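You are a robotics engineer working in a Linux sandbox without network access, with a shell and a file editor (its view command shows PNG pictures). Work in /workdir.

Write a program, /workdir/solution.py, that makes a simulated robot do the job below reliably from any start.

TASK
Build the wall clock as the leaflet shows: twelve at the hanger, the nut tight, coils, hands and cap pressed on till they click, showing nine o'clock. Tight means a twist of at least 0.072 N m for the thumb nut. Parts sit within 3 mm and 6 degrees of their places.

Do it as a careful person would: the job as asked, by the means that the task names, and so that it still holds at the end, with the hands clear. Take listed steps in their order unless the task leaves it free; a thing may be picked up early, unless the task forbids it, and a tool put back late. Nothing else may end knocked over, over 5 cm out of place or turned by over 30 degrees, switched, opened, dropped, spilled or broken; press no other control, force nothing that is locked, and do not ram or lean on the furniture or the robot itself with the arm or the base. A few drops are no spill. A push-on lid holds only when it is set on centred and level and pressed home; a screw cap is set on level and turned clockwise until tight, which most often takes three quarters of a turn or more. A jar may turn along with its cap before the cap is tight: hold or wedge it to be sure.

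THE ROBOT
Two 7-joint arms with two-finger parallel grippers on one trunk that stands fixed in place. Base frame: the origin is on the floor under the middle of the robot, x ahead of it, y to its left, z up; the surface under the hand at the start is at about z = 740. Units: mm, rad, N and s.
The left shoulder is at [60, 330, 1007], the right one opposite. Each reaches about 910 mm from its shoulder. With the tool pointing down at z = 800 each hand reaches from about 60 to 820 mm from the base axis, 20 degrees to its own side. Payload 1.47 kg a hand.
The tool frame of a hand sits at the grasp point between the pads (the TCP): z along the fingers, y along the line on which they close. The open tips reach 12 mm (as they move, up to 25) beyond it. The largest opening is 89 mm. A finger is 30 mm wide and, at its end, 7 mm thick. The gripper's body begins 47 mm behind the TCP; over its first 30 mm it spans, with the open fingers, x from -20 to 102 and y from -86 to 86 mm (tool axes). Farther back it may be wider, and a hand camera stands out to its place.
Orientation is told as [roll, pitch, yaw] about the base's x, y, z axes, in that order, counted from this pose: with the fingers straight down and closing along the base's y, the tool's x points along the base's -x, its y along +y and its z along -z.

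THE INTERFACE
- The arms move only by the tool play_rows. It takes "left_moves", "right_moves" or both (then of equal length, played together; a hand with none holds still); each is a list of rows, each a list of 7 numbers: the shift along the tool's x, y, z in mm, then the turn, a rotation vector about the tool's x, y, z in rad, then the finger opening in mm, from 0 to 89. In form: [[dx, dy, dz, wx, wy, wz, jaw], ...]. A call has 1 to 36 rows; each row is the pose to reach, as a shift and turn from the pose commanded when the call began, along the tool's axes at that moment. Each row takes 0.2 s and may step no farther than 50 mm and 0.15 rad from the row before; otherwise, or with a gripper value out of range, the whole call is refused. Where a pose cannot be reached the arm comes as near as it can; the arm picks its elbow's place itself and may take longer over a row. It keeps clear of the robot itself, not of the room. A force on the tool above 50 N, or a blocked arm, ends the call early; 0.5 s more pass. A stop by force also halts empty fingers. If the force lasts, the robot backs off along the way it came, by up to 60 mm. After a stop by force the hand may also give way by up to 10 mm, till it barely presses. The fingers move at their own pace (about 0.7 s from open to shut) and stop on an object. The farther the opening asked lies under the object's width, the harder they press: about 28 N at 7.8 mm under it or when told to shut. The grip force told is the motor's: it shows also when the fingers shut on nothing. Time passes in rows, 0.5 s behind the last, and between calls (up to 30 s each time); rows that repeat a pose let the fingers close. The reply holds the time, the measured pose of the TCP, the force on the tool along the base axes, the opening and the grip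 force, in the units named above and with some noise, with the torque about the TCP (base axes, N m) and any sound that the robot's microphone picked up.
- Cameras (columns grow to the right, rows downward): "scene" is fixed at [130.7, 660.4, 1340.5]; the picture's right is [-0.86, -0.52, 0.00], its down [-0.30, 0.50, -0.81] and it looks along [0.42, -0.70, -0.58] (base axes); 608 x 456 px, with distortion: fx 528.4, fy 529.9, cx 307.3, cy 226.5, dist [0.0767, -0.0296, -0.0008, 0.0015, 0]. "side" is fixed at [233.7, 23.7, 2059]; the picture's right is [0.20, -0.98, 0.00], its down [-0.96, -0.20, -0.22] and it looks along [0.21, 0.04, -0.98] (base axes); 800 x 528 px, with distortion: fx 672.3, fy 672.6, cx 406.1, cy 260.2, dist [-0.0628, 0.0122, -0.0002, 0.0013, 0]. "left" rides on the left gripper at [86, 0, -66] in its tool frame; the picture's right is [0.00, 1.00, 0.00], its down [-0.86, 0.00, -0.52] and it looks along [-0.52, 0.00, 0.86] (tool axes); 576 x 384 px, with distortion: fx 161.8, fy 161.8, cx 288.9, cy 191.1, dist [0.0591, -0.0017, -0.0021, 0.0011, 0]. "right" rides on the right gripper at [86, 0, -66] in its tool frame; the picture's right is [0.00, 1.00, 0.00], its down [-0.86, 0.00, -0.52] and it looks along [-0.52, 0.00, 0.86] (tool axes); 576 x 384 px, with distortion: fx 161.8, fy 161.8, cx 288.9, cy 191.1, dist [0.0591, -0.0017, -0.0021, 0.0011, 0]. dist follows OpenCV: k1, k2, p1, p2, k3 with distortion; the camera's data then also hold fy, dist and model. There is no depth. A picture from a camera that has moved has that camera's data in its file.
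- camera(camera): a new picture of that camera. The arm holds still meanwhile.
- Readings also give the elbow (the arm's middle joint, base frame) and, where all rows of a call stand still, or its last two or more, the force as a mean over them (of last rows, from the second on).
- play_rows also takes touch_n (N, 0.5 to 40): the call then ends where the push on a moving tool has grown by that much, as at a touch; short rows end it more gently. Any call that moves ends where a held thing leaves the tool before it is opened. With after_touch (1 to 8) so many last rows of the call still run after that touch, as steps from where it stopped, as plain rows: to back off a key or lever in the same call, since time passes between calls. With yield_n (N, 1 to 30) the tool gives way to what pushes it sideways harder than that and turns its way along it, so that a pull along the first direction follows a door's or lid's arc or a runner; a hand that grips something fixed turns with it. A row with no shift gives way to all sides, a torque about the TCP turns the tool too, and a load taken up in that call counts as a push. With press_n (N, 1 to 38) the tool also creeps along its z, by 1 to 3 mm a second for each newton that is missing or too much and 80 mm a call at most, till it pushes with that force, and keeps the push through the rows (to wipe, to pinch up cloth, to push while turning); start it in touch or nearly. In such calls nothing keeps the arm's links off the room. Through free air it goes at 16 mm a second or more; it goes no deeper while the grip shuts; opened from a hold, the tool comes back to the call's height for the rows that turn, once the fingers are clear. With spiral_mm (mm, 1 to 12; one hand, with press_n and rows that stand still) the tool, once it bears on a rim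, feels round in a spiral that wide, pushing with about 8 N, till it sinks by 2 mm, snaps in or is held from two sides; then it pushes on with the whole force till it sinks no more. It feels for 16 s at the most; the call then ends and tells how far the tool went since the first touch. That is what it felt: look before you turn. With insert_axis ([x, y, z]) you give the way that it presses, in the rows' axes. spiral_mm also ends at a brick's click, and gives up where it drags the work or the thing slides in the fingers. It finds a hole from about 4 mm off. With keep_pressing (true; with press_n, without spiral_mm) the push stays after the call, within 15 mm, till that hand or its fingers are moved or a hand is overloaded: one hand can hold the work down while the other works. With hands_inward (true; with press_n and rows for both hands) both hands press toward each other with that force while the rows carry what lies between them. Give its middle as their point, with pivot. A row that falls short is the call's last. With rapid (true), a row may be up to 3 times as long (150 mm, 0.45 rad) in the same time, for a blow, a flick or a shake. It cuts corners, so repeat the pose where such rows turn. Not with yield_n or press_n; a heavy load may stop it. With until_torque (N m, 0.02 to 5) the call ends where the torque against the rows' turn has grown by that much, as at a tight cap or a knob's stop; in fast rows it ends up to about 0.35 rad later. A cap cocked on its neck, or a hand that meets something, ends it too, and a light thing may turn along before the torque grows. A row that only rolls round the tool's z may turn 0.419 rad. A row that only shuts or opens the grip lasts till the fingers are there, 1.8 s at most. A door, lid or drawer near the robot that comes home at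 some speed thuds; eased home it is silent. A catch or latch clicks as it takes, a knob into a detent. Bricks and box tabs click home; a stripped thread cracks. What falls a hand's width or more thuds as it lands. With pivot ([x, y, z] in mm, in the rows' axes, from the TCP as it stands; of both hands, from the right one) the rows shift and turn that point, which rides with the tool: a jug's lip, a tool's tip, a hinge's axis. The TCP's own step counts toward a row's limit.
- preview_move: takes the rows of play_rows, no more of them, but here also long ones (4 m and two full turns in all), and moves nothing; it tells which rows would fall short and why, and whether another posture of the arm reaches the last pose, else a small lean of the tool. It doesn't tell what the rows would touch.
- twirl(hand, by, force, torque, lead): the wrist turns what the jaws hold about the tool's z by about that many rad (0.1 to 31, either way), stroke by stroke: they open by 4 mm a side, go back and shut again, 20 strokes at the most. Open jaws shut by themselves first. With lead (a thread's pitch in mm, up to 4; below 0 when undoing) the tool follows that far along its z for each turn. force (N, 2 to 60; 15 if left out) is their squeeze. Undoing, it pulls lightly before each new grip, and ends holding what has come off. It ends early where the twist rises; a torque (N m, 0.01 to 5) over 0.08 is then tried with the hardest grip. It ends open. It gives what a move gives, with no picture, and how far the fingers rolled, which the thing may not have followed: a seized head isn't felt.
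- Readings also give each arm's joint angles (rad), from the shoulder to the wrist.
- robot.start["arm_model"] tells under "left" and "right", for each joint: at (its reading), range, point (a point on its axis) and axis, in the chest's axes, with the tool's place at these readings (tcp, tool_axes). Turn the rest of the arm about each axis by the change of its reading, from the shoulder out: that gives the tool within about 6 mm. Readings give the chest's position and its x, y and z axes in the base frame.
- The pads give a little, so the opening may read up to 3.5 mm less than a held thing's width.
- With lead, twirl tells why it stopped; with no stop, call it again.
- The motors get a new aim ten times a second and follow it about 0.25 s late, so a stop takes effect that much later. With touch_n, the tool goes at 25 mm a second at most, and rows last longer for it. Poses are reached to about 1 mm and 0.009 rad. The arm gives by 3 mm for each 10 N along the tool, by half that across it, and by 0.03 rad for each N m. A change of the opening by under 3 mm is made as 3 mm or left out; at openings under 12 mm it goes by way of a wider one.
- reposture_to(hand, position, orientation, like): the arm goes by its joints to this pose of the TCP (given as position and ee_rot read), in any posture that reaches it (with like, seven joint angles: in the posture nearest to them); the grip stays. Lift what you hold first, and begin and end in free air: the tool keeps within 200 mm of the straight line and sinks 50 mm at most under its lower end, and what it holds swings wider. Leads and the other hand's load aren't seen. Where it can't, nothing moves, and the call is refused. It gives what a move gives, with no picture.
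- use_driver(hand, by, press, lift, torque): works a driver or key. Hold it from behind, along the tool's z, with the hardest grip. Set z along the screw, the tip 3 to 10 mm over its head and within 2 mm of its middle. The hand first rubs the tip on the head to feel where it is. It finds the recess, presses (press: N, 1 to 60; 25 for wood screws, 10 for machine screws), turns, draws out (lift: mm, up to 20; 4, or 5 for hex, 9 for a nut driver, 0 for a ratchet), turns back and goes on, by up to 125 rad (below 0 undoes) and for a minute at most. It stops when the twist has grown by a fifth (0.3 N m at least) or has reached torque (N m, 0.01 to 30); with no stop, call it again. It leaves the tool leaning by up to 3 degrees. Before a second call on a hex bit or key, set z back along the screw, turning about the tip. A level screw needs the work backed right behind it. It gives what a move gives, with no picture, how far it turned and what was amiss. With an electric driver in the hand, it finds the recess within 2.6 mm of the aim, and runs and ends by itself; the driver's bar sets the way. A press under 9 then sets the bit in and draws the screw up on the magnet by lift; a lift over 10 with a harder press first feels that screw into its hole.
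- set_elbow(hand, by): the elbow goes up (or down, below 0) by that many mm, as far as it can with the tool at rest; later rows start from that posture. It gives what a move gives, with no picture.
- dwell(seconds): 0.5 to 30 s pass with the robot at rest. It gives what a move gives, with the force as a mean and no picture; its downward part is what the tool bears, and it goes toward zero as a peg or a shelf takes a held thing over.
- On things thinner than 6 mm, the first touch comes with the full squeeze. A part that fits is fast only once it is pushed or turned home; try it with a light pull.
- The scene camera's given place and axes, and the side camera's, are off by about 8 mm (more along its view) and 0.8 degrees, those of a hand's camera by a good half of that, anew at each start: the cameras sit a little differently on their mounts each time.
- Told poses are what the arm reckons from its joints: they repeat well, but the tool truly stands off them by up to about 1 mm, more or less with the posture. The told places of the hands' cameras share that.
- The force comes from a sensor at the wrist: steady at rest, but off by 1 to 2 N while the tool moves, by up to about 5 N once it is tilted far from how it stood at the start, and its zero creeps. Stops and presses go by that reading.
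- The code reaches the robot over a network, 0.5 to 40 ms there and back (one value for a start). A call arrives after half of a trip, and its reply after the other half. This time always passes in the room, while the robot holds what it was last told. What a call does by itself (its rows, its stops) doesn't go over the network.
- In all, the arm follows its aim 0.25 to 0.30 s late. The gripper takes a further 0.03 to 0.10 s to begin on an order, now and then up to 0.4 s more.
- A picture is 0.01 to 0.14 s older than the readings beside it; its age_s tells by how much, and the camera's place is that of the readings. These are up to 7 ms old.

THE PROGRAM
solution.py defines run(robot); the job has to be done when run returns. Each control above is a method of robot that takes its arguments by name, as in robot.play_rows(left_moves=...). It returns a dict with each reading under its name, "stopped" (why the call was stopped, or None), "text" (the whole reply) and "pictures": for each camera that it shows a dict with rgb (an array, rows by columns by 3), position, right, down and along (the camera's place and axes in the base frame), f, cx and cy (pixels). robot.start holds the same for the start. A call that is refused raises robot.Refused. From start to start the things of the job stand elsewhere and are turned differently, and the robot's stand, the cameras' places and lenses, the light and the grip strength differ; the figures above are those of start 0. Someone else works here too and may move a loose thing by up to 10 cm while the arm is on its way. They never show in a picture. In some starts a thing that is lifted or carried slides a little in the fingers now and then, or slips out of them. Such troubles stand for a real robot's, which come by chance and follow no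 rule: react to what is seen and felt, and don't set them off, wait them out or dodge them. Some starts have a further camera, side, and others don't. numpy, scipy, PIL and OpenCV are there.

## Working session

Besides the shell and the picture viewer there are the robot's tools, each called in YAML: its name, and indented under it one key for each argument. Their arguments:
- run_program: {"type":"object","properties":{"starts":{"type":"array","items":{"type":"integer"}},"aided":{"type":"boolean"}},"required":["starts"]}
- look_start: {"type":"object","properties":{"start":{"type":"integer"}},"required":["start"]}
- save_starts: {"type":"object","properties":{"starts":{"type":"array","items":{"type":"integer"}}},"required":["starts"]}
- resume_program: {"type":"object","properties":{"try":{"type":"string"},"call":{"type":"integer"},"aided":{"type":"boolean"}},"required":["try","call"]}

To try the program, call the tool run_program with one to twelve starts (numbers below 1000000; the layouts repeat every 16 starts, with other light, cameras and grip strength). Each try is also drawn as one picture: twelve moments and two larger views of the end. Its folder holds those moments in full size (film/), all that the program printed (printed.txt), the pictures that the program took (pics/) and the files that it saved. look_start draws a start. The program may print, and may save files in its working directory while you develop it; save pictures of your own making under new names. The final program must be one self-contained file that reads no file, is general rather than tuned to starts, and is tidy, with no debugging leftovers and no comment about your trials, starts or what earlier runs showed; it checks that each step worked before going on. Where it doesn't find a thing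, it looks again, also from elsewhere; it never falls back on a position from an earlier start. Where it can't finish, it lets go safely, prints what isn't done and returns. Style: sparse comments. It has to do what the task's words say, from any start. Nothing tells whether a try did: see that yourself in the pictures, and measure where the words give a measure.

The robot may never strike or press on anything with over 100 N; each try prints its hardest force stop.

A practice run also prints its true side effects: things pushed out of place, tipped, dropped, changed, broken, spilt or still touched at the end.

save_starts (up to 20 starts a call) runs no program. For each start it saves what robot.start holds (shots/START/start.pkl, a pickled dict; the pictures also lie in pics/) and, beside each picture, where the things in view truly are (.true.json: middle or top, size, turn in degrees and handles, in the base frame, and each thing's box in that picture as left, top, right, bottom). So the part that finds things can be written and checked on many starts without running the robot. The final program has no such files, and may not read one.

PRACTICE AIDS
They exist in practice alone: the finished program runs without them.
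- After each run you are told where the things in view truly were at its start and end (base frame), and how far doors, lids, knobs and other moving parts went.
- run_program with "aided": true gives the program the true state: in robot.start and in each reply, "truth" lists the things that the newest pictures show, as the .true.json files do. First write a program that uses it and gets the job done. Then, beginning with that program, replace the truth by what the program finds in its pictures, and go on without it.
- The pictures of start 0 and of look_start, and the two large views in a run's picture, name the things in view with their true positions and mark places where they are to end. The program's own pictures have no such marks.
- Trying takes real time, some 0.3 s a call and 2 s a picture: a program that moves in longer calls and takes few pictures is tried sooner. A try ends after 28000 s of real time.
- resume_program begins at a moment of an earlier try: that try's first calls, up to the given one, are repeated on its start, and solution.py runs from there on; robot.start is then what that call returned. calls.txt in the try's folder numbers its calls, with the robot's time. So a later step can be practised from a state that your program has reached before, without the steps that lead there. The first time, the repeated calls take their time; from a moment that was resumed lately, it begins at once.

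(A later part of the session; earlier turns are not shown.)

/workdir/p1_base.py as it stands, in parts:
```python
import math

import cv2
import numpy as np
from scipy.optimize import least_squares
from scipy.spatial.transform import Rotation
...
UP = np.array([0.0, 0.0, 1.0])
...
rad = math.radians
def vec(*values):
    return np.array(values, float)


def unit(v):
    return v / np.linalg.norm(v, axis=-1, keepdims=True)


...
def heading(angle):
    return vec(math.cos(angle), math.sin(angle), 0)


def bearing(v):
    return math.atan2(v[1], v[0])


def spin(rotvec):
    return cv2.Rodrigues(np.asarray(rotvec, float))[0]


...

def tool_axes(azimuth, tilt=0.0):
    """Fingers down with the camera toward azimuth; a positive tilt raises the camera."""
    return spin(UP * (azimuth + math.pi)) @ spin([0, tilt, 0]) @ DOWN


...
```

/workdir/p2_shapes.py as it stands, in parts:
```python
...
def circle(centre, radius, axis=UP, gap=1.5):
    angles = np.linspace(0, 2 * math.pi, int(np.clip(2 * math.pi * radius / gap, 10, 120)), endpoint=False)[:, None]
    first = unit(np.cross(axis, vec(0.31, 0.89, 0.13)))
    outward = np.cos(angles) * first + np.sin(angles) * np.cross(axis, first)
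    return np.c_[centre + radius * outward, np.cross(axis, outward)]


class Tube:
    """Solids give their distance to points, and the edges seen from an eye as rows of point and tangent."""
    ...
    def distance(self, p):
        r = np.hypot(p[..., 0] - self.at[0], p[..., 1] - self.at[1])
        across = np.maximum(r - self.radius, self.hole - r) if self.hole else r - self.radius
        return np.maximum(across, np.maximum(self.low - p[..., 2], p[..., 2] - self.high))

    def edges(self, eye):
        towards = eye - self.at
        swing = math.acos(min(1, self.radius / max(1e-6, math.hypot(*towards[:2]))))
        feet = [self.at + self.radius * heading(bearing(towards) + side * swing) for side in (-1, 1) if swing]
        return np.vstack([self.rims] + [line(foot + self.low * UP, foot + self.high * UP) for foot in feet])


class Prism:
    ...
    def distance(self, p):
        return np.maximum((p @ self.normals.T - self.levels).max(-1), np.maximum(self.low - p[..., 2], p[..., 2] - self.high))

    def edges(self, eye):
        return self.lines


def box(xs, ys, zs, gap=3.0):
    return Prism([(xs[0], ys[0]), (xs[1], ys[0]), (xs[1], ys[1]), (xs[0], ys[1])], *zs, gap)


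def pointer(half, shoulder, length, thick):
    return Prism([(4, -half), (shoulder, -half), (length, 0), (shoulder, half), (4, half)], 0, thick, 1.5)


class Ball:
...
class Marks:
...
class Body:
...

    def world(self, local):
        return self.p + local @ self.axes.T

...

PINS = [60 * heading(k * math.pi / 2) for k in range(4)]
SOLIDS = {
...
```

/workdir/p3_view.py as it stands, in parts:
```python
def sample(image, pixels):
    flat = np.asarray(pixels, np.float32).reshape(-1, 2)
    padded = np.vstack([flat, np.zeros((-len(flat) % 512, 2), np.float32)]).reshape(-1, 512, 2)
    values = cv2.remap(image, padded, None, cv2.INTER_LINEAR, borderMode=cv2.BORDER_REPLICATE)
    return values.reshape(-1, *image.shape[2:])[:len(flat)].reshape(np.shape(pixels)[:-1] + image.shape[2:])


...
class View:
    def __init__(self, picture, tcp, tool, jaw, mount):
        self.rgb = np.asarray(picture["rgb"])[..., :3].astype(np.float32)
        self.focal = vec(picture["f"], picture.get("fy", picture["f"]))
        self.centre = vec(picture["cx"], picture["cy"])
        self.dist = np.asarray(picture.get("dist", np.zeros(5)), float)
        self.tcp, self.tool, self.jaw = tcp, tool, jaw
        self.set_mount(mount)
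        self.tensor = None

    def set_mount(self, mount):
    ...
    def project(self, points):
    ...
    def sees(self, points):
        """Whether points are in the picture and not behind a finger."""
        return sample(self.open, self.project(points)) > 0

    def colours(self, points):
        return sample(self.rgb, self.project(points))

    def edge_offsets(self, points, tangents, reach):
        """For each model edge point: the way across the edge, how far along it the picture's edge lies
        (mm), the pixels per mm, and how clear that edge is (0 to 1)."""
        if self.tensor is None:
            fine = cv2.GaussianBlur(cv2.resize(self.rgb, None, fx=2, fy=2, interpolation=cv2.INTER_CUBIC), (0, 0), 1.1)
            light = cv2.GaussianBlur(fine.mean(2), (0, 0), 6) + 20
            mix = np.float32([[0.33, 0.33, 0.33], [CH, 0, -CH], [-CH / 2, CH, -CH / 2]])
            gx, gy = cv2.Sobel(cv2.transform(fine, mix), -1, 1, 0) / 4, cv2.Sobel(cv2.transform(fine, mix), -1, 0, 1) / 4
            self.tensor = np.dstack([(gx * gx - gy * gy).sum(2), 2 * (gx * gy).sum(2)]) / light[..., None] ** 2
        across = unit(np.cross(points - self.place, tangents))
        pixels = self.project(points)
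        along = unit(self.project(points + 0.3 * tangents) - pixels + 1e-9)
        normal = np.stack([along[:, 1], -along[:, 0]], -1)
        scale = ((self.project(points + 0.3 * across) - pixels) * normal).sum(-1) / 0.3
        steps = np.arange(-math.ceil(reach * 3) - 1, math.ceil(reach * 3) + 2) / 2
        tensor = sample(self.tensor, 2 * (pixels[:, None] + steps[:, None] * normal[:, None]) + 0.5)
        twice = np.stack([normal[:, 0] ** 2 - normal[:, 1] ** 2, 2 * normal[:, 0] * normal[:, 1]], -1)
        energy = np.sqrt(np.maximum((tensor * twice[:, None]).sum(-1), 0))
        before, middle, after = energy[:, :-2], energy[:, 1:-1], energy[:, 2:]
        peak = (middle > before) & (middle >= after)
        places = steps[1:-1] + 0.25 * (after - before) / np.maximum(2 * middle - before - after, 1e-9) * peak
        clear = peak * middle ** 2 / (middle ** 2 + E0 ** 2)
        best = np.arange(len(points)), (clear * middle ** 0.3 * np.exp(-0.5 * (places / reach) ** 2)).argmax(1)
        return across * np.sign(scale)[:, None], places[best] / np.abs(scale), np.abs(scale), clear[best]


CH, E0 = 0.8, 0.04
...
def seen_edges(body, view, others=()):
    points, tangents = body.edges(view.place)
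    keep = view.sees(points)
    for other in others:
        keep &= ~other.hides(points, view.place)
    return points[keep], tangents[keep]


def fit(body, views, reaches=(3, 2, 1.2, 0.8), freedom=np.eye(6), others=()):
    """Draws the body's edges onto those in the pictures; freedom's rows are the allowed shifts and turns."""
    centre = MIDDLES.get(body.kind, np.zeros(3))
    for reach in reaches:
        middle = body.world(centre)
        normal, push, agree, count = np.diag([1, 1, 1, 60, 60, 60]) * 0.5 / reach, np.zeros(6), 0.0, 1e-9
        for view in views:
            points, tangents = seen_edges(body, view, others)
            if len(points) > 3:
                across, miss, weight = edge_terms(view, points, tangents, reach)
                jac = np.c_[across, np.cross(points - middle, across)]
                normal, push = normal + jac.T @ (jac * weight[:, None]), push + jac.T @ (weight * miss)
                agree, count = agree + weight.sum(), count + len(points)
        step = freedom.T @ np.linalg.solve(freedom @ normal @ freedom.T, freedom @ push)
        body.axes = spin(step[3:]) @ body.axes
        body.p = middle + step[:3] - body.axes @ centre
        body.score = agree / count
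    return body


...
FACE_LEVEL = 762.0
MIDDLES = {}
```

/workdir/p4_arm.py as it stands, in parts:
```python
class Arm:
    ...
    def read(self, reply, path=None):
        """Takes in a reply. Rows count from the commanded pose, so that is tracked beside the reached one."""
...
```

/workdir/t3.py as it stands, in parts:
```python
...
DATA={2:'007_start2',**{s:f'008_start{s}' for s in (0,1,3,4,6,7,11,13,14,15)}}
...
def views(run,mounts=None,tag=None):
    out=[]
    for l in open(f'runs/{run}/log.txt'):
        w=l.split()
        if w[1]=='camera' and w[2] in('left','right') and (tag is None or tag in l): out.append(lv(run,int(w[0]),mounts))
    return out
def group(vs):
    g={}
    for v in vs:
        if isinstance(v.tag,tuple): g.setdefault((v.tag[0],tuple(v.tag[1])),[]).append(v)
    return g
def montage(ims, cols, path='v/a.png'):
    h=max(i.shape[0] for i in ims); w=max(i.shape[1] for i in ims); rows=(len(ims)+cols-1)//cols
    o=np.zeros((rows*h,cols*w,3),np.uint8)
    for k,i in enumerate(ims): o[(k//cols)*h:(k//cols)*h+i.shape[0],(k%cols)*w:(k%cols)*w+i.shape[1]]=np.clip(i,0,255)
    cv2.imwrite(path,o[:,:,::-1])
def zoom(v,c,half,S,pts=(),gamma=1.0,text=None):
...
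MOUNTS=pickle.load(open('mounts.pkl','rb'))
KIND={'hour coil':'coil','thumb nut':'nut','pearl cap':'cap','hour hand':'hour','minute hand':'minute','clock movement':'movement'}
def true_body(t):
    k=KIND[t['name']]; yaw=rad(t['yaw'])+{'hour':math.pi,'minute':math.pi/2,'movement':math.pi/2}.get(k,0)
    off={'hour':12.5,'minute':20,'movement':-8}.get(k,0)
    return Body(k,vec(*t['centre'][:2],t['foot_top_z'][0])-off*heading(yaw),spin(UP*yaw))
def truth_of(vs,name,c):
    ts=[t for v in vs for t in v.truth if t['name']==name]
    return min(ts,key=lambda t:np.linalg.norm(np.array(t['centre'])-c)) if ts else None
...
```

View /workdir/v/a.png

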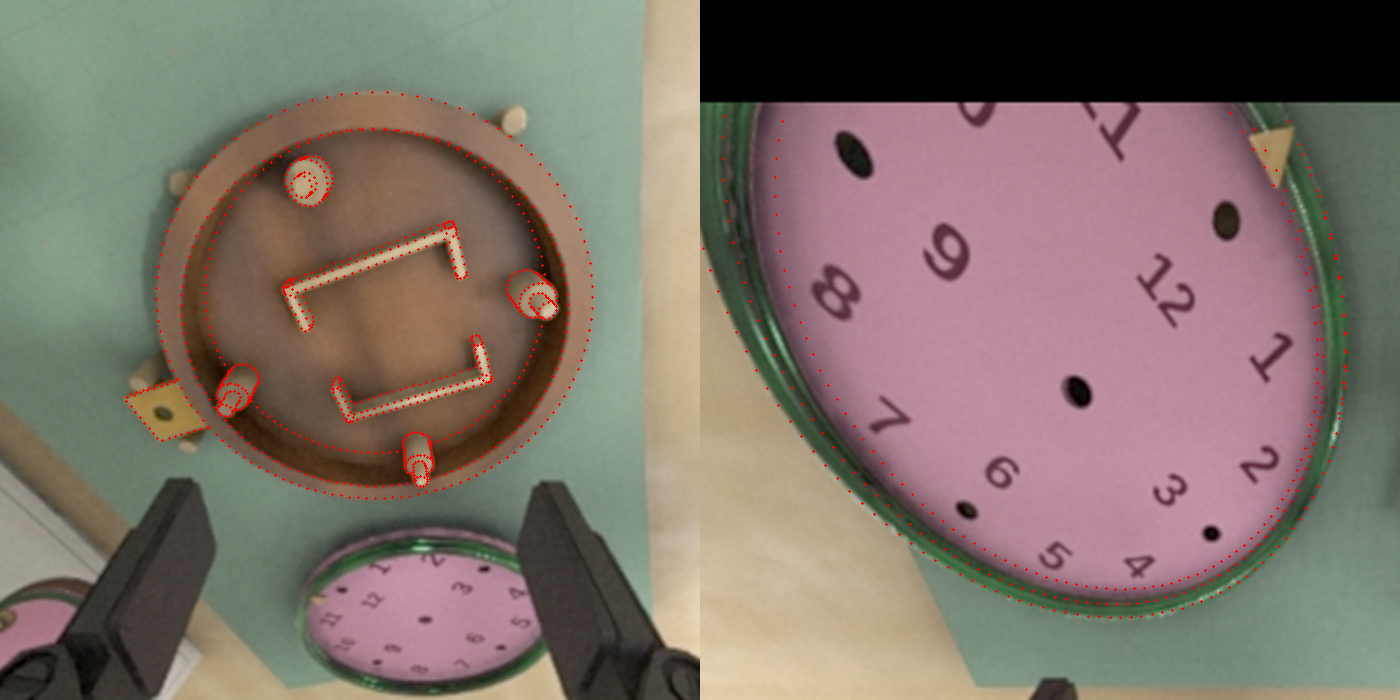

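```bash
cd /workdir && python3 - <<'EOF'
s=open('p2_shapes.py').read()
a=s.index('PINS = [')
s=s[:a]+'''# Each part stands on its own z = 0; its x points to twelve, or along a clock hand.
PINS = [60 * heading(k * math.pi / 2) for k in range(4)]
BAY = [box(sorted((x0 - 8, x1 - 8)), sorted((side * y0, side * 32)), (8, 16.6))
       for side in (1, -1) for x0, x1, y0 in ((-32, 32, 28.75), (28.75, 32, 14), (-28.75, -32, 14))]
SHAFT = [Tube(4, 15, 28.7), Tube(2.6, 28.7, 36.8), Tube(1.5, 36.8, 48.4)]
SOLIDS = {
    "board": [box((-140, 140), (-280, 280), (-12, 0), 8)],
    "case": [Tube(78, 8, 23.4, 70), box((76, 104), (-12, 12), (18, 20)), *BAY,
             *[Tube(r, low, high, at=pin[:2]) for pin in PINS for r, low, high in ((6.2, 8, 24), (2.8, 24, 33.6))]],
    "face": [Tube(80, 0, 4), Tube(79, 4, 12, 72.5)],
    "dial": [Marks(circle(4 * UP, 4.05, gap=1.0), *[circle(pin + 4 * UP, 3.35, gap=1.0) for pin in PINS])],
    "movement": [box((-35.6, 19.4), (-27.5, 27.5), (0, 15)), *SHAFT],
    "coil": [Tube(10.4, 0, 8, 3.0), Ball(4.5, 11.9)],
    "nut": [Tube(10.9, 0, 7.5, 4.3)],
    "hour": [Tube(6.9, 0, 6.8, 2.7), pointer(2.4, 25.5, 31, 3.6)],
    "minute": [Tube(5.9, 0, 6.7, 1.7), pointer(2.25, 37.3, 45.5, 3.8)],
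    "cap": [Ball(6.5, 5.0, 0), Marks(circle(0 * UP, 1.7, gap=1.0))],
    "spot": [Tube(11, 0, 17)],
}
MIDDLES = {"movement": vec(-8, 0, 8), "coil": vec(0, 0, 5), "nut": vec(0, 0, 4), "hour": vec(7, 0, 3),
           "minute": vec(14, 0, 3), "cap": vec(0, 0, 5)}


'''
s=s.replace('''    def world(self, local):''','''    @property
    def middle(self):
        return self.world(MIDDLES.get(self.kind, 0 * UP))

    @property
    def tilt(self):
        return math.acos(np.clip(self.axes[2, 2], -1, 1))

    @property
    def yaw(self):
        return bearing(self.axes[:, 0])

    def copy(self):
        return Body(self.kind, self.p, self.axes, self.solids)

    def skin(self):
        rows = np.vstack([solid.edges(vec(*eye) * 999) for solid in self.solids for eye in ((1, 0, 0), (0, 1, 0), (1, 1, 0))])
        return self.world(np.unique(rows[:, :3].round(1), axis=0))

    def world(self, local):''')
open('p2_shapes.py','w').write(s)
s=open('p3_view.py').read()
s=s.replace("MIDDLES = {}\n","")
s=s.replace('''    centre = MIDDLES.get(body.kind, np.zeros(3))
    for reach in reaches:
        middle = body.world(centre)
''','''    for reach in reaches:
        middle = body.middle
''').replace('''        body.axes = spin(step[3:]) @ body.axes
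        body.p = middle + step[:3] - body.axes @ centre
''','''        body.axes = spin(step[3:]) @ body.axes
        body.p = body.p + middle + step[:3] - body.middle
''')
open('p3_view.py','w').write(s)
EOF
cat > p5_find.py <<'EOF'


class Plan:
    """A grid over the table onto which pictures are redrawn as seen from above."""

    def __init__(self, centre, yaw, xs, ys, cell, level):
        x, y = np.meshgrid(np.arange(*xs, cell), np.arange(*ys, cell), indexing="ij")
        self.points = centre * vec(1, 1, 0) + np.stack([x, y, 0 * x], -1) @ spin(UP * yaw).T
        self.points[..., 2] = level(self.points)
        self.cell = cell

    def redraw(self, view, blockers=()):
        """Log colours, and a weight that is 0 where the view doesn't show the surface."""
        rays = view.place - self.points
        valid = view.sees(self.points) & (rays[..., 2] > 0.45 * np.linalg.norm(rays, axis=-1))
        for body in blockers:
            near = valid & (np.linalg.norm((self.points - body.p)[..., :2], axis=-1) < 220)
            climb = rays[near] / rays[near][:, 2:]
            valid[near] = np.min([body.distance(self.points[near] + rise * climb) for rise in range(0, 56, 7)], 0) > 4
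        weight = valid * (rays[..., 2] / np.linalg.norm(rays, axis=-1)) ** 4 / np.linalg.norm(rays, axis=-1)
        return np.log(view.colours(self.points) + 12), weight

    def blend(self, views):
        drawn = [self.redraw(view) for view in views]
        total = sum(weight for _, weight in drawn)
        return sum(image * weight[..., None] for image, weight in drawn) / (total[..., None] + 1e-12), total > 0

    def largest(self, mask, close=5):
        mask = cv2.morphologyEx(mask.astype(np.uint8), cv2.MORPH_CLOSE, np.ones((close, close)))
        count, labels, stats, _ = cv2.connectedComponentsWithStats(cv2.morphologyEx(mask, cv2.MORPH_OPEN, np.ones((3, 3))))
        return self.points[labels == 1 + stats[1:, 4].argmax()] if count > 1 else np.zeros((0, 3))


def tones(image):
    """Brightness, warmth and greenness of log colours."""
    red, green, blue = np.moveaxis(image, -1, 0)
    return np.stack([(red + green + blue) / 3, red - blue, green - (red + blue) / 2], -1).astype(np.float32)


def contrast(image, valid, cell):
    """How far each cell's tones stand off the surface around it, and that surface's tones."""
    nearest = ndimage.distance_transform_edt(~valid, return_distances=False, return_indices=True)
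    rough = cv2.GaussianBlur(image * valid[..., None], (0, 0), 8 / cell) / (
        cv2.GaussianBlur(valid.astype(np.float32), (0, 0), 8 / cell)[..., None] + 1e-9)
    filled = np.where(valid[..., None], image, rough[tuple(nearest)])
    coded = np.uint8(np.clip((filled - vec(2.4, 2.4, 2.4)) * 78, 0, 255))
    ground = tones(cv2.medianBlur(coded, int(24 / cell) * 2 + 1) / 78 + 2.4)
    seen = cv2.GaussianBlur(tones(filled), (0, 0), 0.7)
    gains = vec(1.0, 1.5, 2.0)
    gap = np.linalg.norm((seen - ground) * gains, axis=-1)
    for axis in (0, 1):
        stride = round(9 / cell)
        stripe = np.median([np.take(seen, np.clip(np.arange(seen.shape[axis]) + k * stride, 0, seen.shape[axis] - 1), axis)
                            for k in range(-7, 8)], 0)
        gap = np.minimum(gap, np.linalg.norm((seen - stripe) * gains, axis=-1) * 1.2)
    return gap, seen, ground


class Spot:
    def __init__(self, p, strength, features):
        self.p, self.strength, self.features = p, strength, features


def find_spots(plan, views, blockers):
    total, stand, seen, offs = 1e-12, 0, 0, 0
    for view in views:
        image, weight = plan.redraw(view, blockers)
        if not weight.any():
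            continue
        gap, tone, ground = contrast(image, weight > 0, plan.cell)
        weight = weight * cv2.erode(np.uint8(weight > 0), np.ones((3, 3)))
        total, stand = total + weight, stand + weight * np.minimum(gap, 0.6)
        seen, offs = seen + weight[..., None] * tone, offs + weight[..., None] * (tone - ground)
    stand, seen, offs = stand / total, seen / total[..., None], offs / total[..., None]
    smooth = cv2.GaussianBlur(stand, (0, 0), 4 / plan.cell)
    peaks = (smooth == ndimage.maximum_filter(smooth, int(11 / plan.cell) * 2 + 1)) & (smooth > 0.06)
    spots = []
    for index in map(tuple, np.argwhere(peaks)):
        away = np.linalg.norm((plan.points - plan.points[index])[..., :2], axis=-1)
        weight = stand ** 2 * (away < 13)
        p = (plan.points * weight[..., None]).sum((0, 1)) / weight.sum()
        away = np.linalg.norm((plan.points - p)[..., :2], axis=-1)
        disc, ring = away < 8, (away > 5) & (away < 10)
        spots.append(Spot(p, smooth[index], dict(
            dark=np.percentile(offs[disc, 0], 25), blue=np.percentile(seen[disc, 1], 20), warm=np.median(seen[ring, 1]),
            ring=np.median(stand[ring]), core=np.median(seen[away < 4, 1]), corel=np.median(offs[away < 3, 0]))))
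    return spots, stand
EOF
sed -i 's/^from scipy.optimize import least_squares/from scipy import ndimage/' p1_base.py
cat > s6.py <<'EOF'
exec(open('/workdir/t3.py').read())
ims=[]; rows=[]
for s in DATA:
    vs=views(DATA[s],MOUNTS[s],'survey'); T={}
    for v in vs:
        for t in v.truth: T[(t['name'],tuple(t['centre']))]=t
    T=list(T.values()); g=lambda n:[t for t in T if t['name']==n][0]
    board=Body('board',(*g('green work board')['centre'][:2],752)); c=board.p-vec(35,0,0)
    keep=[Body('x',c,solids=[Tube(88,0,26),box((70,106),(-22,22),(0,24))]),Body('x',board.p+vec(0,195,0),solids=[Tube(82,0,24)]),true_body(g('clock movement'))]
    t0=time.time()
    plan=Plan(board.p,0,(-350,185),(-450,150),1.5,lambda P:np.where(board.distance(P*[1,1,0]+[0,0,746])<0,756,745))
    spots,stand=find_spots(plan,vs,keep); ims.append(np.dstack([stand*600]*3))
    parts=[t for t in T if t['name'] in KIND and t['name']!='clock movement']; hit=set(); fal=[]
    for sp in spots:
        d=[np.linalg.norm((sp.p-t['centre'])[:2]) for t in parts]; k=int(np.argmin(d))
        if d[k]<(28 if 'hand' in parts[k]['name'] else 12): hit.add(k); rows.append((KIND[parts[k]['name']],parts[k]['foot_top_z'][0]>750,d[k],sp.strength,*sp.features.values()))
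        else: fal.append((*(sp.p-board.p)[:2].round().astype(int).tolist(),round(float(sp.strength),2)))
    print(s,round(time.time()-t0,1),'missed',[(t['name'],t['centre']) for k,t in enumerate(parts) if k not in hit],'false',fal)
print('d strength',list(spots[0].features))
for k in ('coil','nut','cap','hour','minute'):
    for on in (0,1):
        a=np.array([r[2:] for r in rows if r[0]==k and r[1]==on])
        if len(a): print(k,on,len(a),a.min(0),a.max(0))
montage(ims[:6],3)
EOF
python3 s6.py
```

```text
2 1.8 missed [] false [(-266, -416, 0.06), (-152, 95, 0.07), (-144, -139, 0.08), (-96, -288, 0.07), (-64, -286, 0.07), (21, -156, 0.11), (64, -290, 0.1), (94, -325, 0.09), (100, -162, 0.11), (109, -368, 0.06), (134, -318, 0.08), (134, -337, 0.08), (135, -98, 0.09), (140, -218, 0.07), (142, -282, 0.09), (147, -159, 0.33), (160, -219, 0.07), (161, -130, 0.19), (177, 44, 0.06), (176, 112, 0.12), (178, 78, 0.11)]
0 1.8 missed [] false [(-306, -12, 0.1), (-174, -416, 0.06), (-152, 98, 0.09), (-146, -145, 0.12), (-133, -6, 0.07), (-131, -291, 0.1), (-103, -330, 0.06), (-104, -245, 0.06), (-94, -286, 0.06), (-88, -330, 0.07), (-64, -287, 0.07), (-15, -287, 0.1), (77, -193, 0.11), (95, -327, 0.11), (101, -285, 0.08), (102, -236, 0.13), (121, -297, 0.08), (135, -335, 0.09), (135, -163, 0.12), (143, -271, 0.13), (145, -236, 0.21), (150, -180, 0.11)]
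1 1.7 missed [] false [(-305, -13, 0.09), (-264, 109, 0.08), (-205, 93, 0.08), (-153, 52, 0.09), (-131, -290, 0.07), (-104, -245, 0.07), (-38, 113, 0.07), (-14, -289, 0.1), (31, -169, 0.12), (67, -217, 0.16), (90, -213, 0.17), (94, -327, 0.07), (102, -153, 0.09), (133, -338, 0.07), (133, -320, 0.07), (141, -281, 0.1), (164, -258, 0.08)]
3 1.7 missed [] false [(-273, 43, 0.1), (-148, -247, 0.06), (-131, -291, 0.08), (-131, -16, 0.06), (-104, -330, 0.06), (-99, -285, 0.09), (-64, -285, 0.06), (-16, -288, 0.11), (63, -290, 0.14), (94, -326, 0.09), (111, -369, 0.06), (136, -320, 0.1), (139, 77, 0.06), (142, -282, 0.09), (151, 5, 0.31), (151, 83, 0.06), (176, -122, 0.11), (180, 17, 0.07)]
4 1.7 missed [] false [(-307, -12, 0.07), (-207, 103, 0.06), (-145, -78, 0.06), (-140, 3, 0.08), (-133, -291, 0.08), (-106, -332, 0.06), (-41, -287, 0.07), (-13, -291, 0.07), (45, 80, 0.07), (61, -291, 0.1), (69, -349, 0.06), (86, -146, 0.08), (96, -287, 0.09), (109, -370, 0.08), (118, -118, 0.11), (123, -192, 0.12), (135, -342, 0.08), (145, -189, 0.16), (148, -125, 0.16), (151, -282, 0.09), (172, 77, 0.12), (180, -145, 0.06)]
6 1.7 missed [] false [(-274, 52, 0.07), (-264, 97, 0.07), (-135, -291, 0.07), (-11, -287, 0.08), (61, -291, 0.1), (75, -128, 0.09), (79, -200, 0.07), (94, -324, 0.06), (95, -130, 0.12), (95, -287, 0.08), (135, -338, 0.08), (152, -285, 0.09), (153, 91, 0.06), (166, -229, 0.11), (177, 59, 0.11), (178, 78, 0.12), (178, 108, 0.07)]
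7 1.7 missed [] false [(-269, -424, 0.08), (-227, -409, 0.07), (-176, -412, 0.06), (-104, -245, 0.07), (-94, -285, 0.07), (-14, -288, 0.07), (17, -285, 0.06), (63, -292, 0.12), (63, 31, 0.06), (87, -76, 0.06), (95, -327, 0.08), (101, -285, 0.13), (110, -52, 0.17), (131, -52, 0.19), (133, -127, 0.16), (136, -339, 0.08), (141, -281, 0.1), (149, -122, 0.17), (149, -55, 0.22), (156, 82, 0.07)]
11 1.6 missed [] false [(-142, -6, 0.09), (-133, -290, 0.06), (-10, -287, 0.07), (61, -289, 0.08), (85, -188, 0.08), (100, -285, 0.1), (127, -193, 0.12), (135, -127, 0.22), (139, -293, 0.07), (144, -143, 0.25), (145, -208, 0.08), (146, -181, 0.14), (160, -128, 0.16), (172, 100, 0.12)]
13 1.6 missed [] false [(-306, -12, 0.07), (-276, 59, 0.09), (-195, -66, 0.06), (-152, 44, 0.08), (-144, -136, 0.09), (-131, -92, 0.07), (-65, -285, 0.07), (-16, -288, 0.11), (64, -290, 0.13), (95, -329, 0.09), (94, -287, 0.08), (111, -371, 0.07), (112, -70, 0.09), (129, 0, 0.07), (137, -338, 0.09), (142, -278, 0.12), (147, -4, 0.11), (156, -71, 0.23)]
14 1.7 missed [] false [(-272, 48, 0.08), (-263, 109, 0.07), (-196, -85, 0.06), (-179, -129, 0.06), (-167, 16, 0.07), (-146, -141, 0.08), (-105, -245, 0.06), (-104, -335, 0.07), (-14, -290, 0.08), (61, -292, 0.09), (94, -327, 0.08), (94, -148, 0.07), (98, -288, 0.08), (109, -366, 0.06), (135, -337, 0.09), (145, -283, 0.08), (145, -190, 0.22), (146, -124, 0.18), (178, 56, 0.06), (180, -173, 0.11)]
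15 1.7 missed [] false [(-142, -3, 0.08), (-134, -288, 0.06), (-105, -245, 0.06), (-16, -287, 0.07), (-3, -287, 0.07), (-1, 90, 0.06), (46, 79, 0.06), (50, -173, 0.07), (64, 30, 0.07), (85, -236, 0.06), (95, -326, 0.06), (134, -281, 0.06), (135, -340, 0.07), (169, 107, 0.08), (173, 79, 0.11)]
d strength ['dark', 'blue', 'warm', 'ring', 'core', 'corel']
coil 0 14 [ 1.44  0.3  -0.48  0.27  0.4   0.3   0.27 -0.37] [ 9.43  0.52 -0.2   0.53  0.61  0.48  0.66  0.32]
coil 1 31 [ 0.26  0.17 -0.3   0.03  0.09  0.13  0.07 -0.27] [ 5.08  0.58 -0.02  0.49  0.51  0.59  0.53  0.03]
nut 0 1 [ 0.91  0.55 -0.4   0.73  0.77  0.53  0.81 -0.71] [ 0.91  0.55 -0.4   0.73  0.77  0.53  0.81 -0.71]
nut 1 10 [ 0.32  0.54 -0.62  0.48  0.54  0.52  0.57 -1.01] [ 1.84  0.6  -0.36  0.76  0.78  0.6   0.8  -0.62]
cap 0 9 [ 0.69  0.22 -0.33  0.14  0.26  0.13  0.15 -0.25] [ 5.23  0.31 -0.03  0.26  0.37  0.24  0.32  0.21]
cap 1 2 [ 1.    0.25 -0.21  0.03  0.05  0.15  0.18  0.07] [ 3.87  0.3  -0.02  0.07  0.07  0.15  0.19  0.28]
hour 1 11 [ 8.83  0.55 -0.67 -0.89 -0.57  0.58 -0.92 -1.02] [11.43  0.56 -0.54 -0.73 -0.41  0.6  -0.71 -0.55]
minute 0 5 [ 1.29  0.52 -1.    0.07  0.25  0.48  0.1  -0.96] [16.13  0.57 -0.72  0.12  0.33  0.56  0.15 -0.71]
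minute 1 9 [11.45  0.39 -0.89 -0.11 -0.11  0.14 -0.08 -1.03] [19.18  0.53 -0.73  0.21  0.33  0.45  0.22 -0.65]
```

View /workdir/v/a.png

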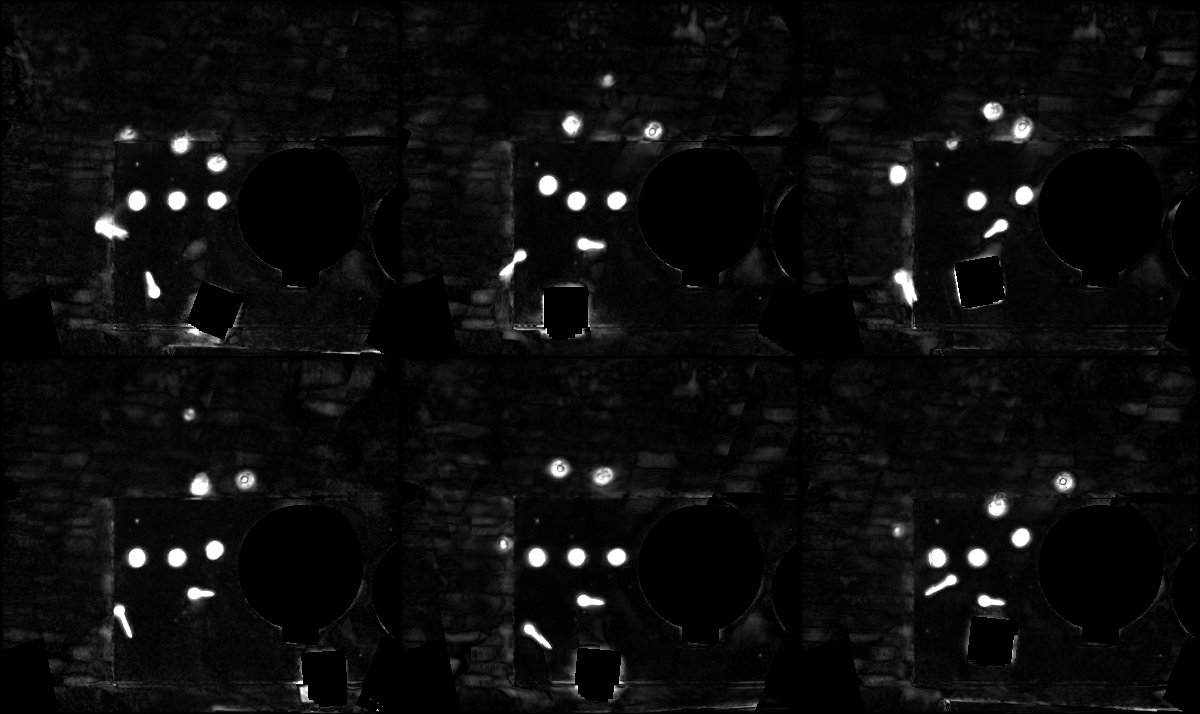

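```bash
cd /workdir && python3 - <<'EOF'
s=open('p3_view.py').read()
a=s.index("        if self.tensor is None:"); b=s.index("        across = unit(np.cross(points - self.place")
s=s[:a]+s[b:]
s=s.replace('''        self.set_mount(mount)
        self.tensor = None
''','''        self.set_mount(mount)
''')
s=s.replace('''    def edge_offsets(self''','''    @cached_property
    def tensor(self):
        """Squared relative contrast by doubled direction, at twice the picture's size."""
        fine = cv2.GaussianBlur(cv2.resize(self.rgb, None, fx=2, fy=2, interpolation=cv2.INTER_CUBIC), (0, 0), 1.1)
        light = cv2.GaussianBlur(fine.mean(2), (0, 0), 6) + 20
        fine = cv2.transform(fine, np.float32([[0.33, 0.33, 0.33], [CH, 0, -CH], [-CH / 2, CH, -CH / 2]]))
        gx, gy = cv2.Sobel(fine, -1, 1, 0) / 4, cv2.Sobel(fine, -1, 0, 1) / 4
        return np.dstack([(gx * gx - gy * gy).sum(2), 2 * (gx * gy).sum(2)]) / light[..., None] ** 2

    @cached_property
    def soft_tensor(self):
        size = np.linalg.norm(self.tensor, axis=-1, keepdims=True)
        return cv2.resize(cv2.GaussianBlur(self.tensor / (size + 4 * E0 ** 2), (0, 0), 1.5), None, fx=0.5, fy=0.5)

    def edge_normals(self, points, tangents):
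        pixels = self.project(points)
        along = unit(self.project(points + 0.3 * tangents) - pixels + 1e-9)
        x, y = along[:, 1], -along[:, 0]
        return pixels, np.c_[x, y], np.c_[x * x - y * y, 2 * x * y]

    def edge_offsets(self''')
s=s.replace('''        pixels = self.project(points)
        along = unit(self.project(points + 0.3 * tangents) - pixels + 1e-9)
        normal = np.stack([along[:, 1], -along[:, 0]], -1)
''','''        pixels, normal, twice = self.edge_normals(points, tangents)
''').replace('''        twice = np.stack([normal[:, 0] ** 2 - normal[:, 1] ** 2, 2 * normal[:, 0] * normal[:, 1]], -1)
''','')
open('p3_view.py','w').write(s)
s=open('p1_base.py').read().replace("import math\n","import math\nfrom functools import cached_property\n",1)
s=s.replace('''def tool_axes(''','''def leaning(towards, tilt, yaw=0.0):
    return spin(heading(towards + math.pi / 2) * tilt) @ spin(UP * yaw)


def tool_axes(''')
open('p1_base.py','w').write(s)
s=open('p5_find.py').read()
a=s.index("class Spot:"); b=s.index("def find_spots")
s=s[:a]+'''# Darkness, least warmth, contrast 5 to 10 mm out, and darkness of the middle.
LOOKS = {"coil": (-0.22, 0.3, 0.45, -0.05), "nut": (-0.48, 0.62, 0.56, -0.8), "cap": (-0.13, 0.17, 0.17, 0.05),
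         "hour": (-0.6, -0.8, 0.55, -0.8), "minute": (-0.85, 0.08, 0.4, -0.85)}


class Spot(Body):
    def __init__(self, p, strength, look):
        super().__init__("spot", p)
        self.strength = strength
        self.unlike = {kind: np.linalg.norm((look - LOOKS[kind]) / vec(0.15, 0.17, 0.1, 0.25)) for kind in LOOKS}


'''+s[b:]
s=s.replace("def find_spots(plan, views, blockers):","def find_spots(plan, views, blockers, least=0.14):").replace("smooth > 0.06","smooth > least")
a=s.index("        spots.append(Spot(")
s=s[:a]+'''        look = vec(np.percentile(offs[disc, 0], 25), np.percentile(seen[disc, 1], 20), np.median(stand[ring]),
                   np.median(offs[away < 3, 0]))
        spots.append(Spot(vec(*p[:2], plan.points[index][2] - 4), smooth[index], look))
    return spots


def slide(body, views, shifts, others=()):
    """Moves the body by whichever shift lays its edges best on the pictures' and scores it."""
    total, count = np.zeros(len(shifts)), 1e-9
    for view in views:
        points, tangents = seen_edges(body, view, others)
        if len(points) > 3:
            every = 1 + len(points) // 150
            points, tangents = points[::every], tangents[::every]
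            pixels, _, twice = view.edge_normals(points, tangents)
            rates = np.stack([view.project(points + axis) - view.project(points - axis) for axis in np.eye(3) / 2])
            found = sample(view.soft_tensor, pixels + np.tensordot(shifts, rates, 1))
            total += np.maximum(np.einsum("spk,pk->sp", found, np.float32(twice)), 0).sum(1)
            count += len(points)
    body.p, body.score = body.p + shifts[total.argmax()], total.max() / count
    return body


def grid(span, step, heights=(0,)):
    steps = np.arange(-span, span + 0.01, step)
    return vec(*[(x, y, z) for x in steps for y in steps for z in heights if math.hypot(x, y) <= 1.1 * span])


def resting(kind, axes, centre, level):
    body = Body(kind, 0 * UP, axes)
    body.p = vec(*(centre - body.middle)[:2], level - body.skin()[:, 2].min())
    return body


def round_guesses(kind):
    tilts = {"coil": (20, 40, 90, 120, 140, 160), "nut": (20, 40, 65, 90), "cap": range(40, 181, 20)}[kind]
    return [np.eye(3)] + [leaning(towards, rad(tilt)) for tilt in tilts
                          for towards in np.linspace(0, 2 * math.pi, 1 + int(15 * math.sin(rad(tilt))), endpoint=False)]


def hand_guesses(kind, centre, level, views):
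    """Carves the dark or blue thing out of the space by the views, and lays the hand along it either way round."""
    cells = vec(*centre[:2], level) + np.stack(np.meshgrid(*[np.arange(-48, 48, 1.5)] * 2, np.arange(-11, 45, 1.5)), -1)
    votes = np.zeros(cells.shape[:3])
    for view in views:
        tone = tones(np.log(view.rgb + 12))
        ground = np.median(sample(tone, view.project(vec(*centre[:2], level) + grid(30, 5)))[:, 0])
        mask = tone[..., 1] < -0.45 if kind == "hour" else (tone[..., 0] < ground - 0.55) & (abs(tone[..., 1]) < 0.45)
        pixels = view.project(cells)
        shown = sample(view.open, pixels) > 0
        votes += np.where(shown, np.where(sample(np.uint8(mask), pixels) > 0, 1, -9), 0)
    labels, count = ndimage.label(votes >= 2, np.ones((3, 3, 3)))
    near = labels[(np.linalg.norm((cells - centre)[..., :2], axis=-1) < 14) & (labels > 0)]
    if len(near) < 20:
        return []
    cloud = cells[labels == np.bincount(near).argmax()]
    along = np.linalg.svd(cloud - cloud.mean(0), full_matrices=False)[2][0]
    guesses = []
    for way in (along, -along):
        hub = cloud.mean(0) + way * (np.percentile((cloud - cloud.mean(0)) @ way, 2) + 6)
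        side = unit(np.cross(UP, way))
        for roll in (0, 25, -25, 60, -60, 100, -100, 150, -150, 180):
            axes = np.c_[way, side, np.cross(way, side)] @ spin(vec(rad(roll), 0, 0))
            guesses.append(Body(kind, hub - 3 * axes[:, 2], axes))
    return guesses


def locate(kind, centre, views, scene_level, others=()):
    levels = scene_level(centre + grid(14, 7))
    low, high = levels.min(), levels.max()
    if kind in ("hour", "minute"):
        guesses, shifts = hand_guesses(kind, centre, high, views), grid(3, 1, (-2, -1, 0, 1, 2))
    else:
        guesses = [resting(kind, axes, centre, low) for axes in round_guesses(kind)]
        shifts = grid(7, 1.4, sorted({0, high - low, *np.arange(0, high - low, 2.5)}))
    guesses = sorted((slide(body, views, shifts, others) for body in guesses), key=lambda body: -body.score)
    guesses = guesses[:7] + [body for body in guesses[7:] if body.tilt < 0.1]
    fitted = [fit(body, views, (2, 1.5, 1, 0.8, 0.8), others=others) for body in guesses]
    return sorted(fitted, key=lambda body: -body.score)
'''
open('p5_find.py','w').write(s)
EOF
cat > s7.py <<'EOF'
exec(open('/workdir/t3.py').read())
ims=[]; want=sys.argv[1].split(','); show=len(sys.argv)>2
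for s in DATA:
    for name in [n for n in KIND if KIND[n] in want]:
      for (nm,c),vs in group(views(DATA[s],MOUNTS[s],"('"+name)).items():
        t=truth_of(vs,name,c); k=KIND[name]
        if t is None or len(vs)<2: continue
        if k=='coil' and t['tilt']<5 and t['foot_top_z'][0]>750 and s>2: continue
        bt=[t for v in views(DATA[s],None,'survey')[:1] for t in v.truth if t['name']=='green work board'][0]
        board=Body('board',(*bt['centre'][:2],752)); lev=lambda P:np.where(board.distance(P*[1,1,0]+[0,0,746])<0,752,740)
        t0=time.time()
        plan=Plan(np.array(c),0,(-70,70),(-70,70),1.0,lambda P:lev(P)+4)
        spots=find_spots(plan,vs,[]); sp=min(spots,key=lambda q:np.linalg.norm((q.p-t['centre'])[:2])+3*q.unlike[k])
        t1=time.time(); r=locate(k,sp.p,vs,lev,[board])
        if not r: print(s,k,'NONE'); continue
        b=r[0]; ctr=b.world({'coil':(0,0,8.2),'nut':(0,0,4),'cap':(0,0,5.7),'hour':(12.5,0,3.5),'minute':(20,0,3.5)}[k]*np.ones(3))
        alt=[x for x in r if x.axes[:,2]@b.axes[:,2]<0.8]
        print(s,k,'spot',(sp.p-t['centre'])[:2].round(),'%.2f %s %.1f'%(sp.strength,min(sp.unlike,key=sp.unlike.get),sp.unlike[k]),'err',(ctr-t['centre']).round(1),'tilt',t['tilt'],round(57.3*b.tilt),'sc %.2f'%b.score,'alt',[(round(57.3*x.tilt),round(float(x.score),2)) for x in alt[:2]],'%.1f %.1f'%(t1-t0,time.time()-t1))
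        if show: ims+=[zoom(v,b.middle,24,5,[seen_edges(b,v)[0]],gamma=0.7,text=(s,t['tilt'])) for v in vs]
if show: montage(ims,6)
EOF
python3 s7.py coil,nut > o1.txt 2>&1 & python3 s7.py cap,hour,minute > o2.txt 2>&1; wait; cat o1.txt o2.txt
```

```text
2 coil spot [ 1. -3.] 0.48 coil 1.2 err [-0.4 -0.1  0.2] tilt 0 4 sc 0.42 alt [] 0.1 0.6
2 coil spot [ 4. -1.] 0.47 coil 1.1 err [-0.2 -0.   0.2] tilt 0 3 sc 0.44 alt [(160, 0.35), (161, 0.26)] 0.1 0.7
2 coil spot [1. 0.] 0.55 coil 1.8 err [-0.2  0.3  0.6] tilt 0 2 sc 0.47 alt [] 0.1 0.6
2 coil spot [ 2. -0.] 0.56 coil 2.0 err [-0.  -0.3  0.7] tilt 0 3 sc 0.39 alt [] 0.1 0.6
2 nut spot [0. 0.] 0.60 nut 2.6 err [-0.3  0.6  0.3] tilt 0 2 sc 0.50 alt [] 0.1 0.4
0 coil spot [ 6. -4.] 0.46 coil 2.1 err [-0.   0.2  0.2] tilt 0 2 sc 0.36 alt [(42, 0.28), (40, 0.23)] 0.1 0.7
0 coil spot [ 4. -4.] 0.48 coil 1.6 err [-0.2 -0.1 -0.1] tilt 139 140 sc 0.31 alt [(18, 0.29), (42, 0.27)] 0.1 0.5
0 coil spot [ 1. -1.] 0.56 coil 1.5 err [-0.1  0.5  1.1] tilt 0 2 sc 0.42 alt [] 0.1 0.6
0 coil spot [ 1. -1.] 0.57 coil 1.5 err [-0.1  0.7  0.6] tilt 0 2 sc 0.44 alt [] 0.1 0.6
0 nut spot [1. 0.] 0.60 nut 1.5 err [0.2 0.1 0.8] tilt 0 2 sc 0.48 alt [] 0.1 0.4
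1 coil spot [ 7. -3.] 0.46 coil 1.7 err [ 1.3  0.2 -0.1] tilt 0 6 sc 0.42 alt [(160, 0.29)] 0.1 0.5
1 coil spot [ 3. -4.] 0.46 coil 2.2 err [1.  0.2 0.2] tilt 0 4 sc 0.39 alt [] 0.1 0.5
1 coil spot [ 0. -0.] 0.56 coil 1.8 err [0.5 1.  0.3] tilt 0 4 sc 0.47 alt [] 0.1 0.6
1 coil spot [ 2. -1.] 0.58 coil 1.7 err [ 0.5  0.2 -0.2] tilt 0 4 sc 0.45 alt [] 0.1 0.6
1 nut spot [2. 1.] 0.59 nut 1.9 err [0.8 0.9 0.1] tilt 180 2 sc 0.59 alt [] 0.1 0.4
3 coil spot [ 4. -1.] 0.38 coil 1.1 err [ 0.5  0.2 -0.1] tilt 0 7 sc 0.43 alt [] 0.1 0.5
3 coil spot [ 7. -3.] 0.53 nut 2.4 err [0.1 0.2 0.2] tilt 139 141 sc 0.37 alt [(16, 0.31), (37, 0.3)] 0.1 0.5
3 nut spot [1. 0.] 0.60 nut 2.8 err [0.1 0.7 0.2] tilt 0 1 sc 0.67 alt [] 0.1 0.4
4 coil spot [ 4. -1.] 0.41 coil 1.6 err [ 0.1 -0.  -0.4] tilt 0 5 sc 0.38 alt [] 0.1 0.5
4 coil spot [ 3. -0.] 0.38 coil 1.5 err [0.1 0.3 0.3] tilt 0 3 sc 0.41 alt [] 0.1 0.5
4 nut spot [-0.  1.] 0.57 nut 2.0 err [ 0.1  0.2 -0.2] tilt 0 1 sc 0.59 alt [] 0.1 0.4
6 coil spot [4. 1.] 0.43 coil 1.1 err [ 0.5 -0.2  0.1] tilt 0 3 sc 0.42 alt [] 0.1 0.5
6 nut spot [ 0. -0.] 0.60 nut 3.4 err [-0.1 -0.1 -0.5] tilt 0 2 sc 0.59 alt [] 0.1 0.4
7 coil spot [5. 5.] 0.46 coil 1.2 err [-0.1 -0.2  0.3] tilt 32 41 sc 0.41 alt [(20, 0.33), (2, 0.32)] 0.1 0.6
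7 coil spot [3. 1.] 0.40 coil 1.2 err [ 0.1  0.9 -0.1] tilt 0 2 sc 0.39 alt [] 0.1 0.5
7 nut spot [1. 0.] 0.59 nut 2.6 err [ 0.8  1.2 -1.6] tilt 0 8 sc 0.36 alt [] 0.1 0.5
11 coil spot [4. 1.] 0.40 coil 1.5 err [-0.2  1.4  2.3] tilt 0 21 sc 0.33 alt [(25, 0.31), (20, 0.28)] 0.1 0.5
11 nut spot [1. 1.] 0.60 nut 2.8 err [ 0.3  0.5 -0.5] tilt 0 1 sc 0.56 alt [] 0.1 0.4
13 coil spot [ 3. -0.] 0.40 coil 1.5 err [ 0.6 -0.5 -0.2] tilt 0 5 sc 0.40 alt [] 0.1 0.5
13 coil spot [ 5. -6.] 0.46 coil 2.1 err [ 0.1 -0.5  0.2] tilt 35 35 sc 0.48 alt [(143, 0.41), (151, 0.36)] 0.1 0.7
13 nut spot [ 1. -1.] 0.60 nut 2.3 err [ 0.1 -0.7  0.6] tilt 0 2 sc 0.57 alt [] 0.1 0.4
14 nut spot [-0. -0.] 0.60 nut 3.1 err [-0.5 -0.3 -1.4] tilt 0 3 sc 0.55 alt [] 0.1 0.4
15 nut spot [1. 1.] 0.60 nut 1.9 err [0.2 0.5 0.1] tilt 0 1 sc 0.58 alt [] 0.1 0.4
2 cap spot [5. 0.] 0.35 coil 2.5 err [0.8 0.3 0.6] tilt 132 53 sc 0.59 alt [(42, 0.58), (41, 0.57)] 0.1 0.8
2 hour spot [10.  4.] 0.57 hour 0.9 err [-0.1  0.3  0.7] tilt 0 2 sc 0.51 alt [(175, 0.38), (164, 0.36)] 0.1 0.5
2 minute spot [ -4. -14.] 0.56 minute 1.9 err [-0.3 -0.1  0.6] tilt 27 27 sc 0.40 alt [(152, 0.29), (100, 0.26)] 0.1 0.5
0 cap spot [ 2. -1.] 0.26 cap 0.6 err [ 0.3 -0.6 -0.3] tilt 0 3 sc 0.51 alt [(45, 0.5), (45, 0.49)] 0.1 0.6
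0 hour spot [ -1. -11.] 0.56 hour 1.1 err [-0.3 -0.5  0. ] tilt 0 1 sc 0.57 alt [(173, 0.46), (164, 0.35)] 0.1 0.5
0 minute spot [ 6. -3.] 0.45 minute 1.8 err [-0.2 -0.3  0.4] tilt 0 1 sc 0.51 alt [(174, 0.37), (157, 0.34)] 0.1 0.5
1 cap spot [ 3. -2.] 0.27 cap 1.3 err [ 1.1  0.2 -0.1] tilt 0 42 sc 0.67 alt [(33, 0.67), (5, 0.66)] 0.1 0.6
1 hour spot [-5.  9.] 0.57 hour 1.2 err [1.4 0.8 0.7] tilt 0 1 sc 0.58 alt [(174, 0.41), (163, 0.36)] 0.1 0.4
1 minute spot [-13. -11.] 0.56 minute 1.6 err [-0.8 -0.4  0.3] tilt 20 19 sc 0.47 alt [(98, 0.37), (156, 0.36)] 0.1 0.4
3 cap spot [ 1. -1.] 0.23 cap 0.3 err [-0.1 -0.5 -0.4] tilt 0 43 sc 0.56 alt [(50, 0.55), (39, 0.55)] 0.1 0.6
3 hour spot [ -0. -10.] 0.57 hour 1.2 err [-0.8 -5.  -1.7] tilt 0 35 sc 0.35 alt [(87, 0.31), (132, 0.28)] 0.1 0.4
3 minute spot [-14.  -7.] 0.50 minute 1.3 err [-0.3  0.6  0.8] tilt 0 1 sc 0.56 alt [(176, 0.39), (159, 0.36)] 0.1 0.4
4 cap spot [2. 3.] 0.31 cap 1.7 err [0.  0.6 0.6] tilt 92 43 sc 0.65 alt [(40, 0.65), (27, 0.65)] 0.1 0.7
4 hour spot [ -1. -11.] 0.56 hour 0.8 err [-0.3 -0.4  0.4] tilt 0 2 sc 0.60 alt [(172, 0.48), (168, 0.42)] 0.1 0.5
4 minute spot [-12. -13.] 0.53 minute 0.9 err [-1.3 -0.3 -0.3] tilt 0 4 sc 0.62 alt [(171, 0.46), (174, 0.35)] 0.1 0.5
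6 cap spot [ 2. -1.] 0.26 cap 0.7 err [ 1.1 -0.3  0.2] tilt 67 54 sc 0.48 alt [(51, 0.47), (8, 0.46)] 0.1 0.6
6 hour spot [ -1. -10.] 0.56 hour 0.7 err [-0.   0.6  1.8] tilt 0 2 sc 0.37 alt [(174, 0.33), (164, 0.25)] 0.1 0.4
6 minute spot [-8. 14.] 0.53 minute 1.0 err [0.5 0.1 0.7] tilt 0 1 sc 0.63 alt [(177, 0.45), (164, 0.42)] 0.1 0.4
7 cap spot [1. 1.] 0.24 cap 0.5 err [-0.1 -0.  -0.5] tilt 0 4 sc 0.57 alt [(48, 0.55), (81, 0.47)] 0.1 0.6
7 hour spot [-9. -1.] 0.56 hour 0.5 err [ 0.6  0.  -0.7] tilt 0 8 sc 0.33 alt [(172, 0.27), (156, 0.24)] 0.1 0.4
7 minute spot [-10. -12.] 0.53 minute 1.0 err [0.3 0.9 0.6] tilt 0 3 sc 0.55 alt [(175, 0.48), (162, 0.39)] 0.1 0.4
11 cap spot [1. 2.] 0.28 cap 0.9 err [0.4 0.8 0.3] tilt 155 157 sc 0.54 alt [(51, 0.51), (49, 0.5)] 0.1 0.6
11 hour spot [ 5. 10.] 0.56 hour 1.0 err [ 0.3 -0.2  0.4] tilt 0 1 sc 0.59 alt [(173, 0.48), (170, 0.35)] 0.1 0.4
11 minute spot [17.  6.] 0.53 minute 1.1 err [ 0.3 -0.1 -0.1] tilt 0 1 sc 0.57 alt [(178, 0.41), (163, 0.38)] 0.1 0.5
13 cap spot [2. 3.] 0.31 coil 2.3 err [ 0.7 -1.   0. ] tilt 0 49 sc 0.60 alt [(49, 0.59), (8, 0.58)] 0.1 0.6
13 hour spot [-7. -9.] 0.57 hour 0.9 err [ 0.2 -1.   1.1] tilt 0 2 sc 0.58 alt [(174, 0.42), (166, 0.35)] 0.1 0.4
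13 minute spot [-5. 16.] 0.54 minute 1.9 err [0.2 0.7 0.9] tilt 0 0 sc 0.53 alt [(175, 0.47), (166, 0.4)] 0.1 0.4
14 cap spot [ 5. -1.] 0.31 cap 2.3 err [-1.  -0.9 -1.8] tilt 0 2 sc 0.69 alt [(80, 0.44), (76, 0.37)] 0.1 0.6
14 hour spot [2. 9.] 0.56 hour 2.1 err [ 2.6  4.9 -4.1] tilt 0 138 sc 0.22 alt [(67, 0.21), (27, 0.2)] 0.1 0.3
14 minute spot [  9. -13.] 0.54 minute 1.2 err [-0.7  0.6 -7.6] tilt 23 102 sc 0.29 alt [(27, 0.28), (161, 0.27)] 0.1 0.4
15 cap spot [1. 2.] 0.33 cap 1.2 err [-5.5  4.4 -7.1] tilt 0 142 sc 0.21 alt [(113, 0.21), (119, 0.19)] 0.1 0.5
15 hour spot [ 7. -8.] 0.56 hour 0.6 err [-0.1 -0.2  0.8] tilt 0 2 sc 0.58 alt [(175, 0.46), (166, 0.4)] 0.1 0.4
15 minute spot [-16.   3.] 0.52 minute 2.1 err [-0.1  1.4  0.2] tilt 56 55 sc 0.54 alt [(21, 0.36), (108, 0.32)] 0.1 0.4
```

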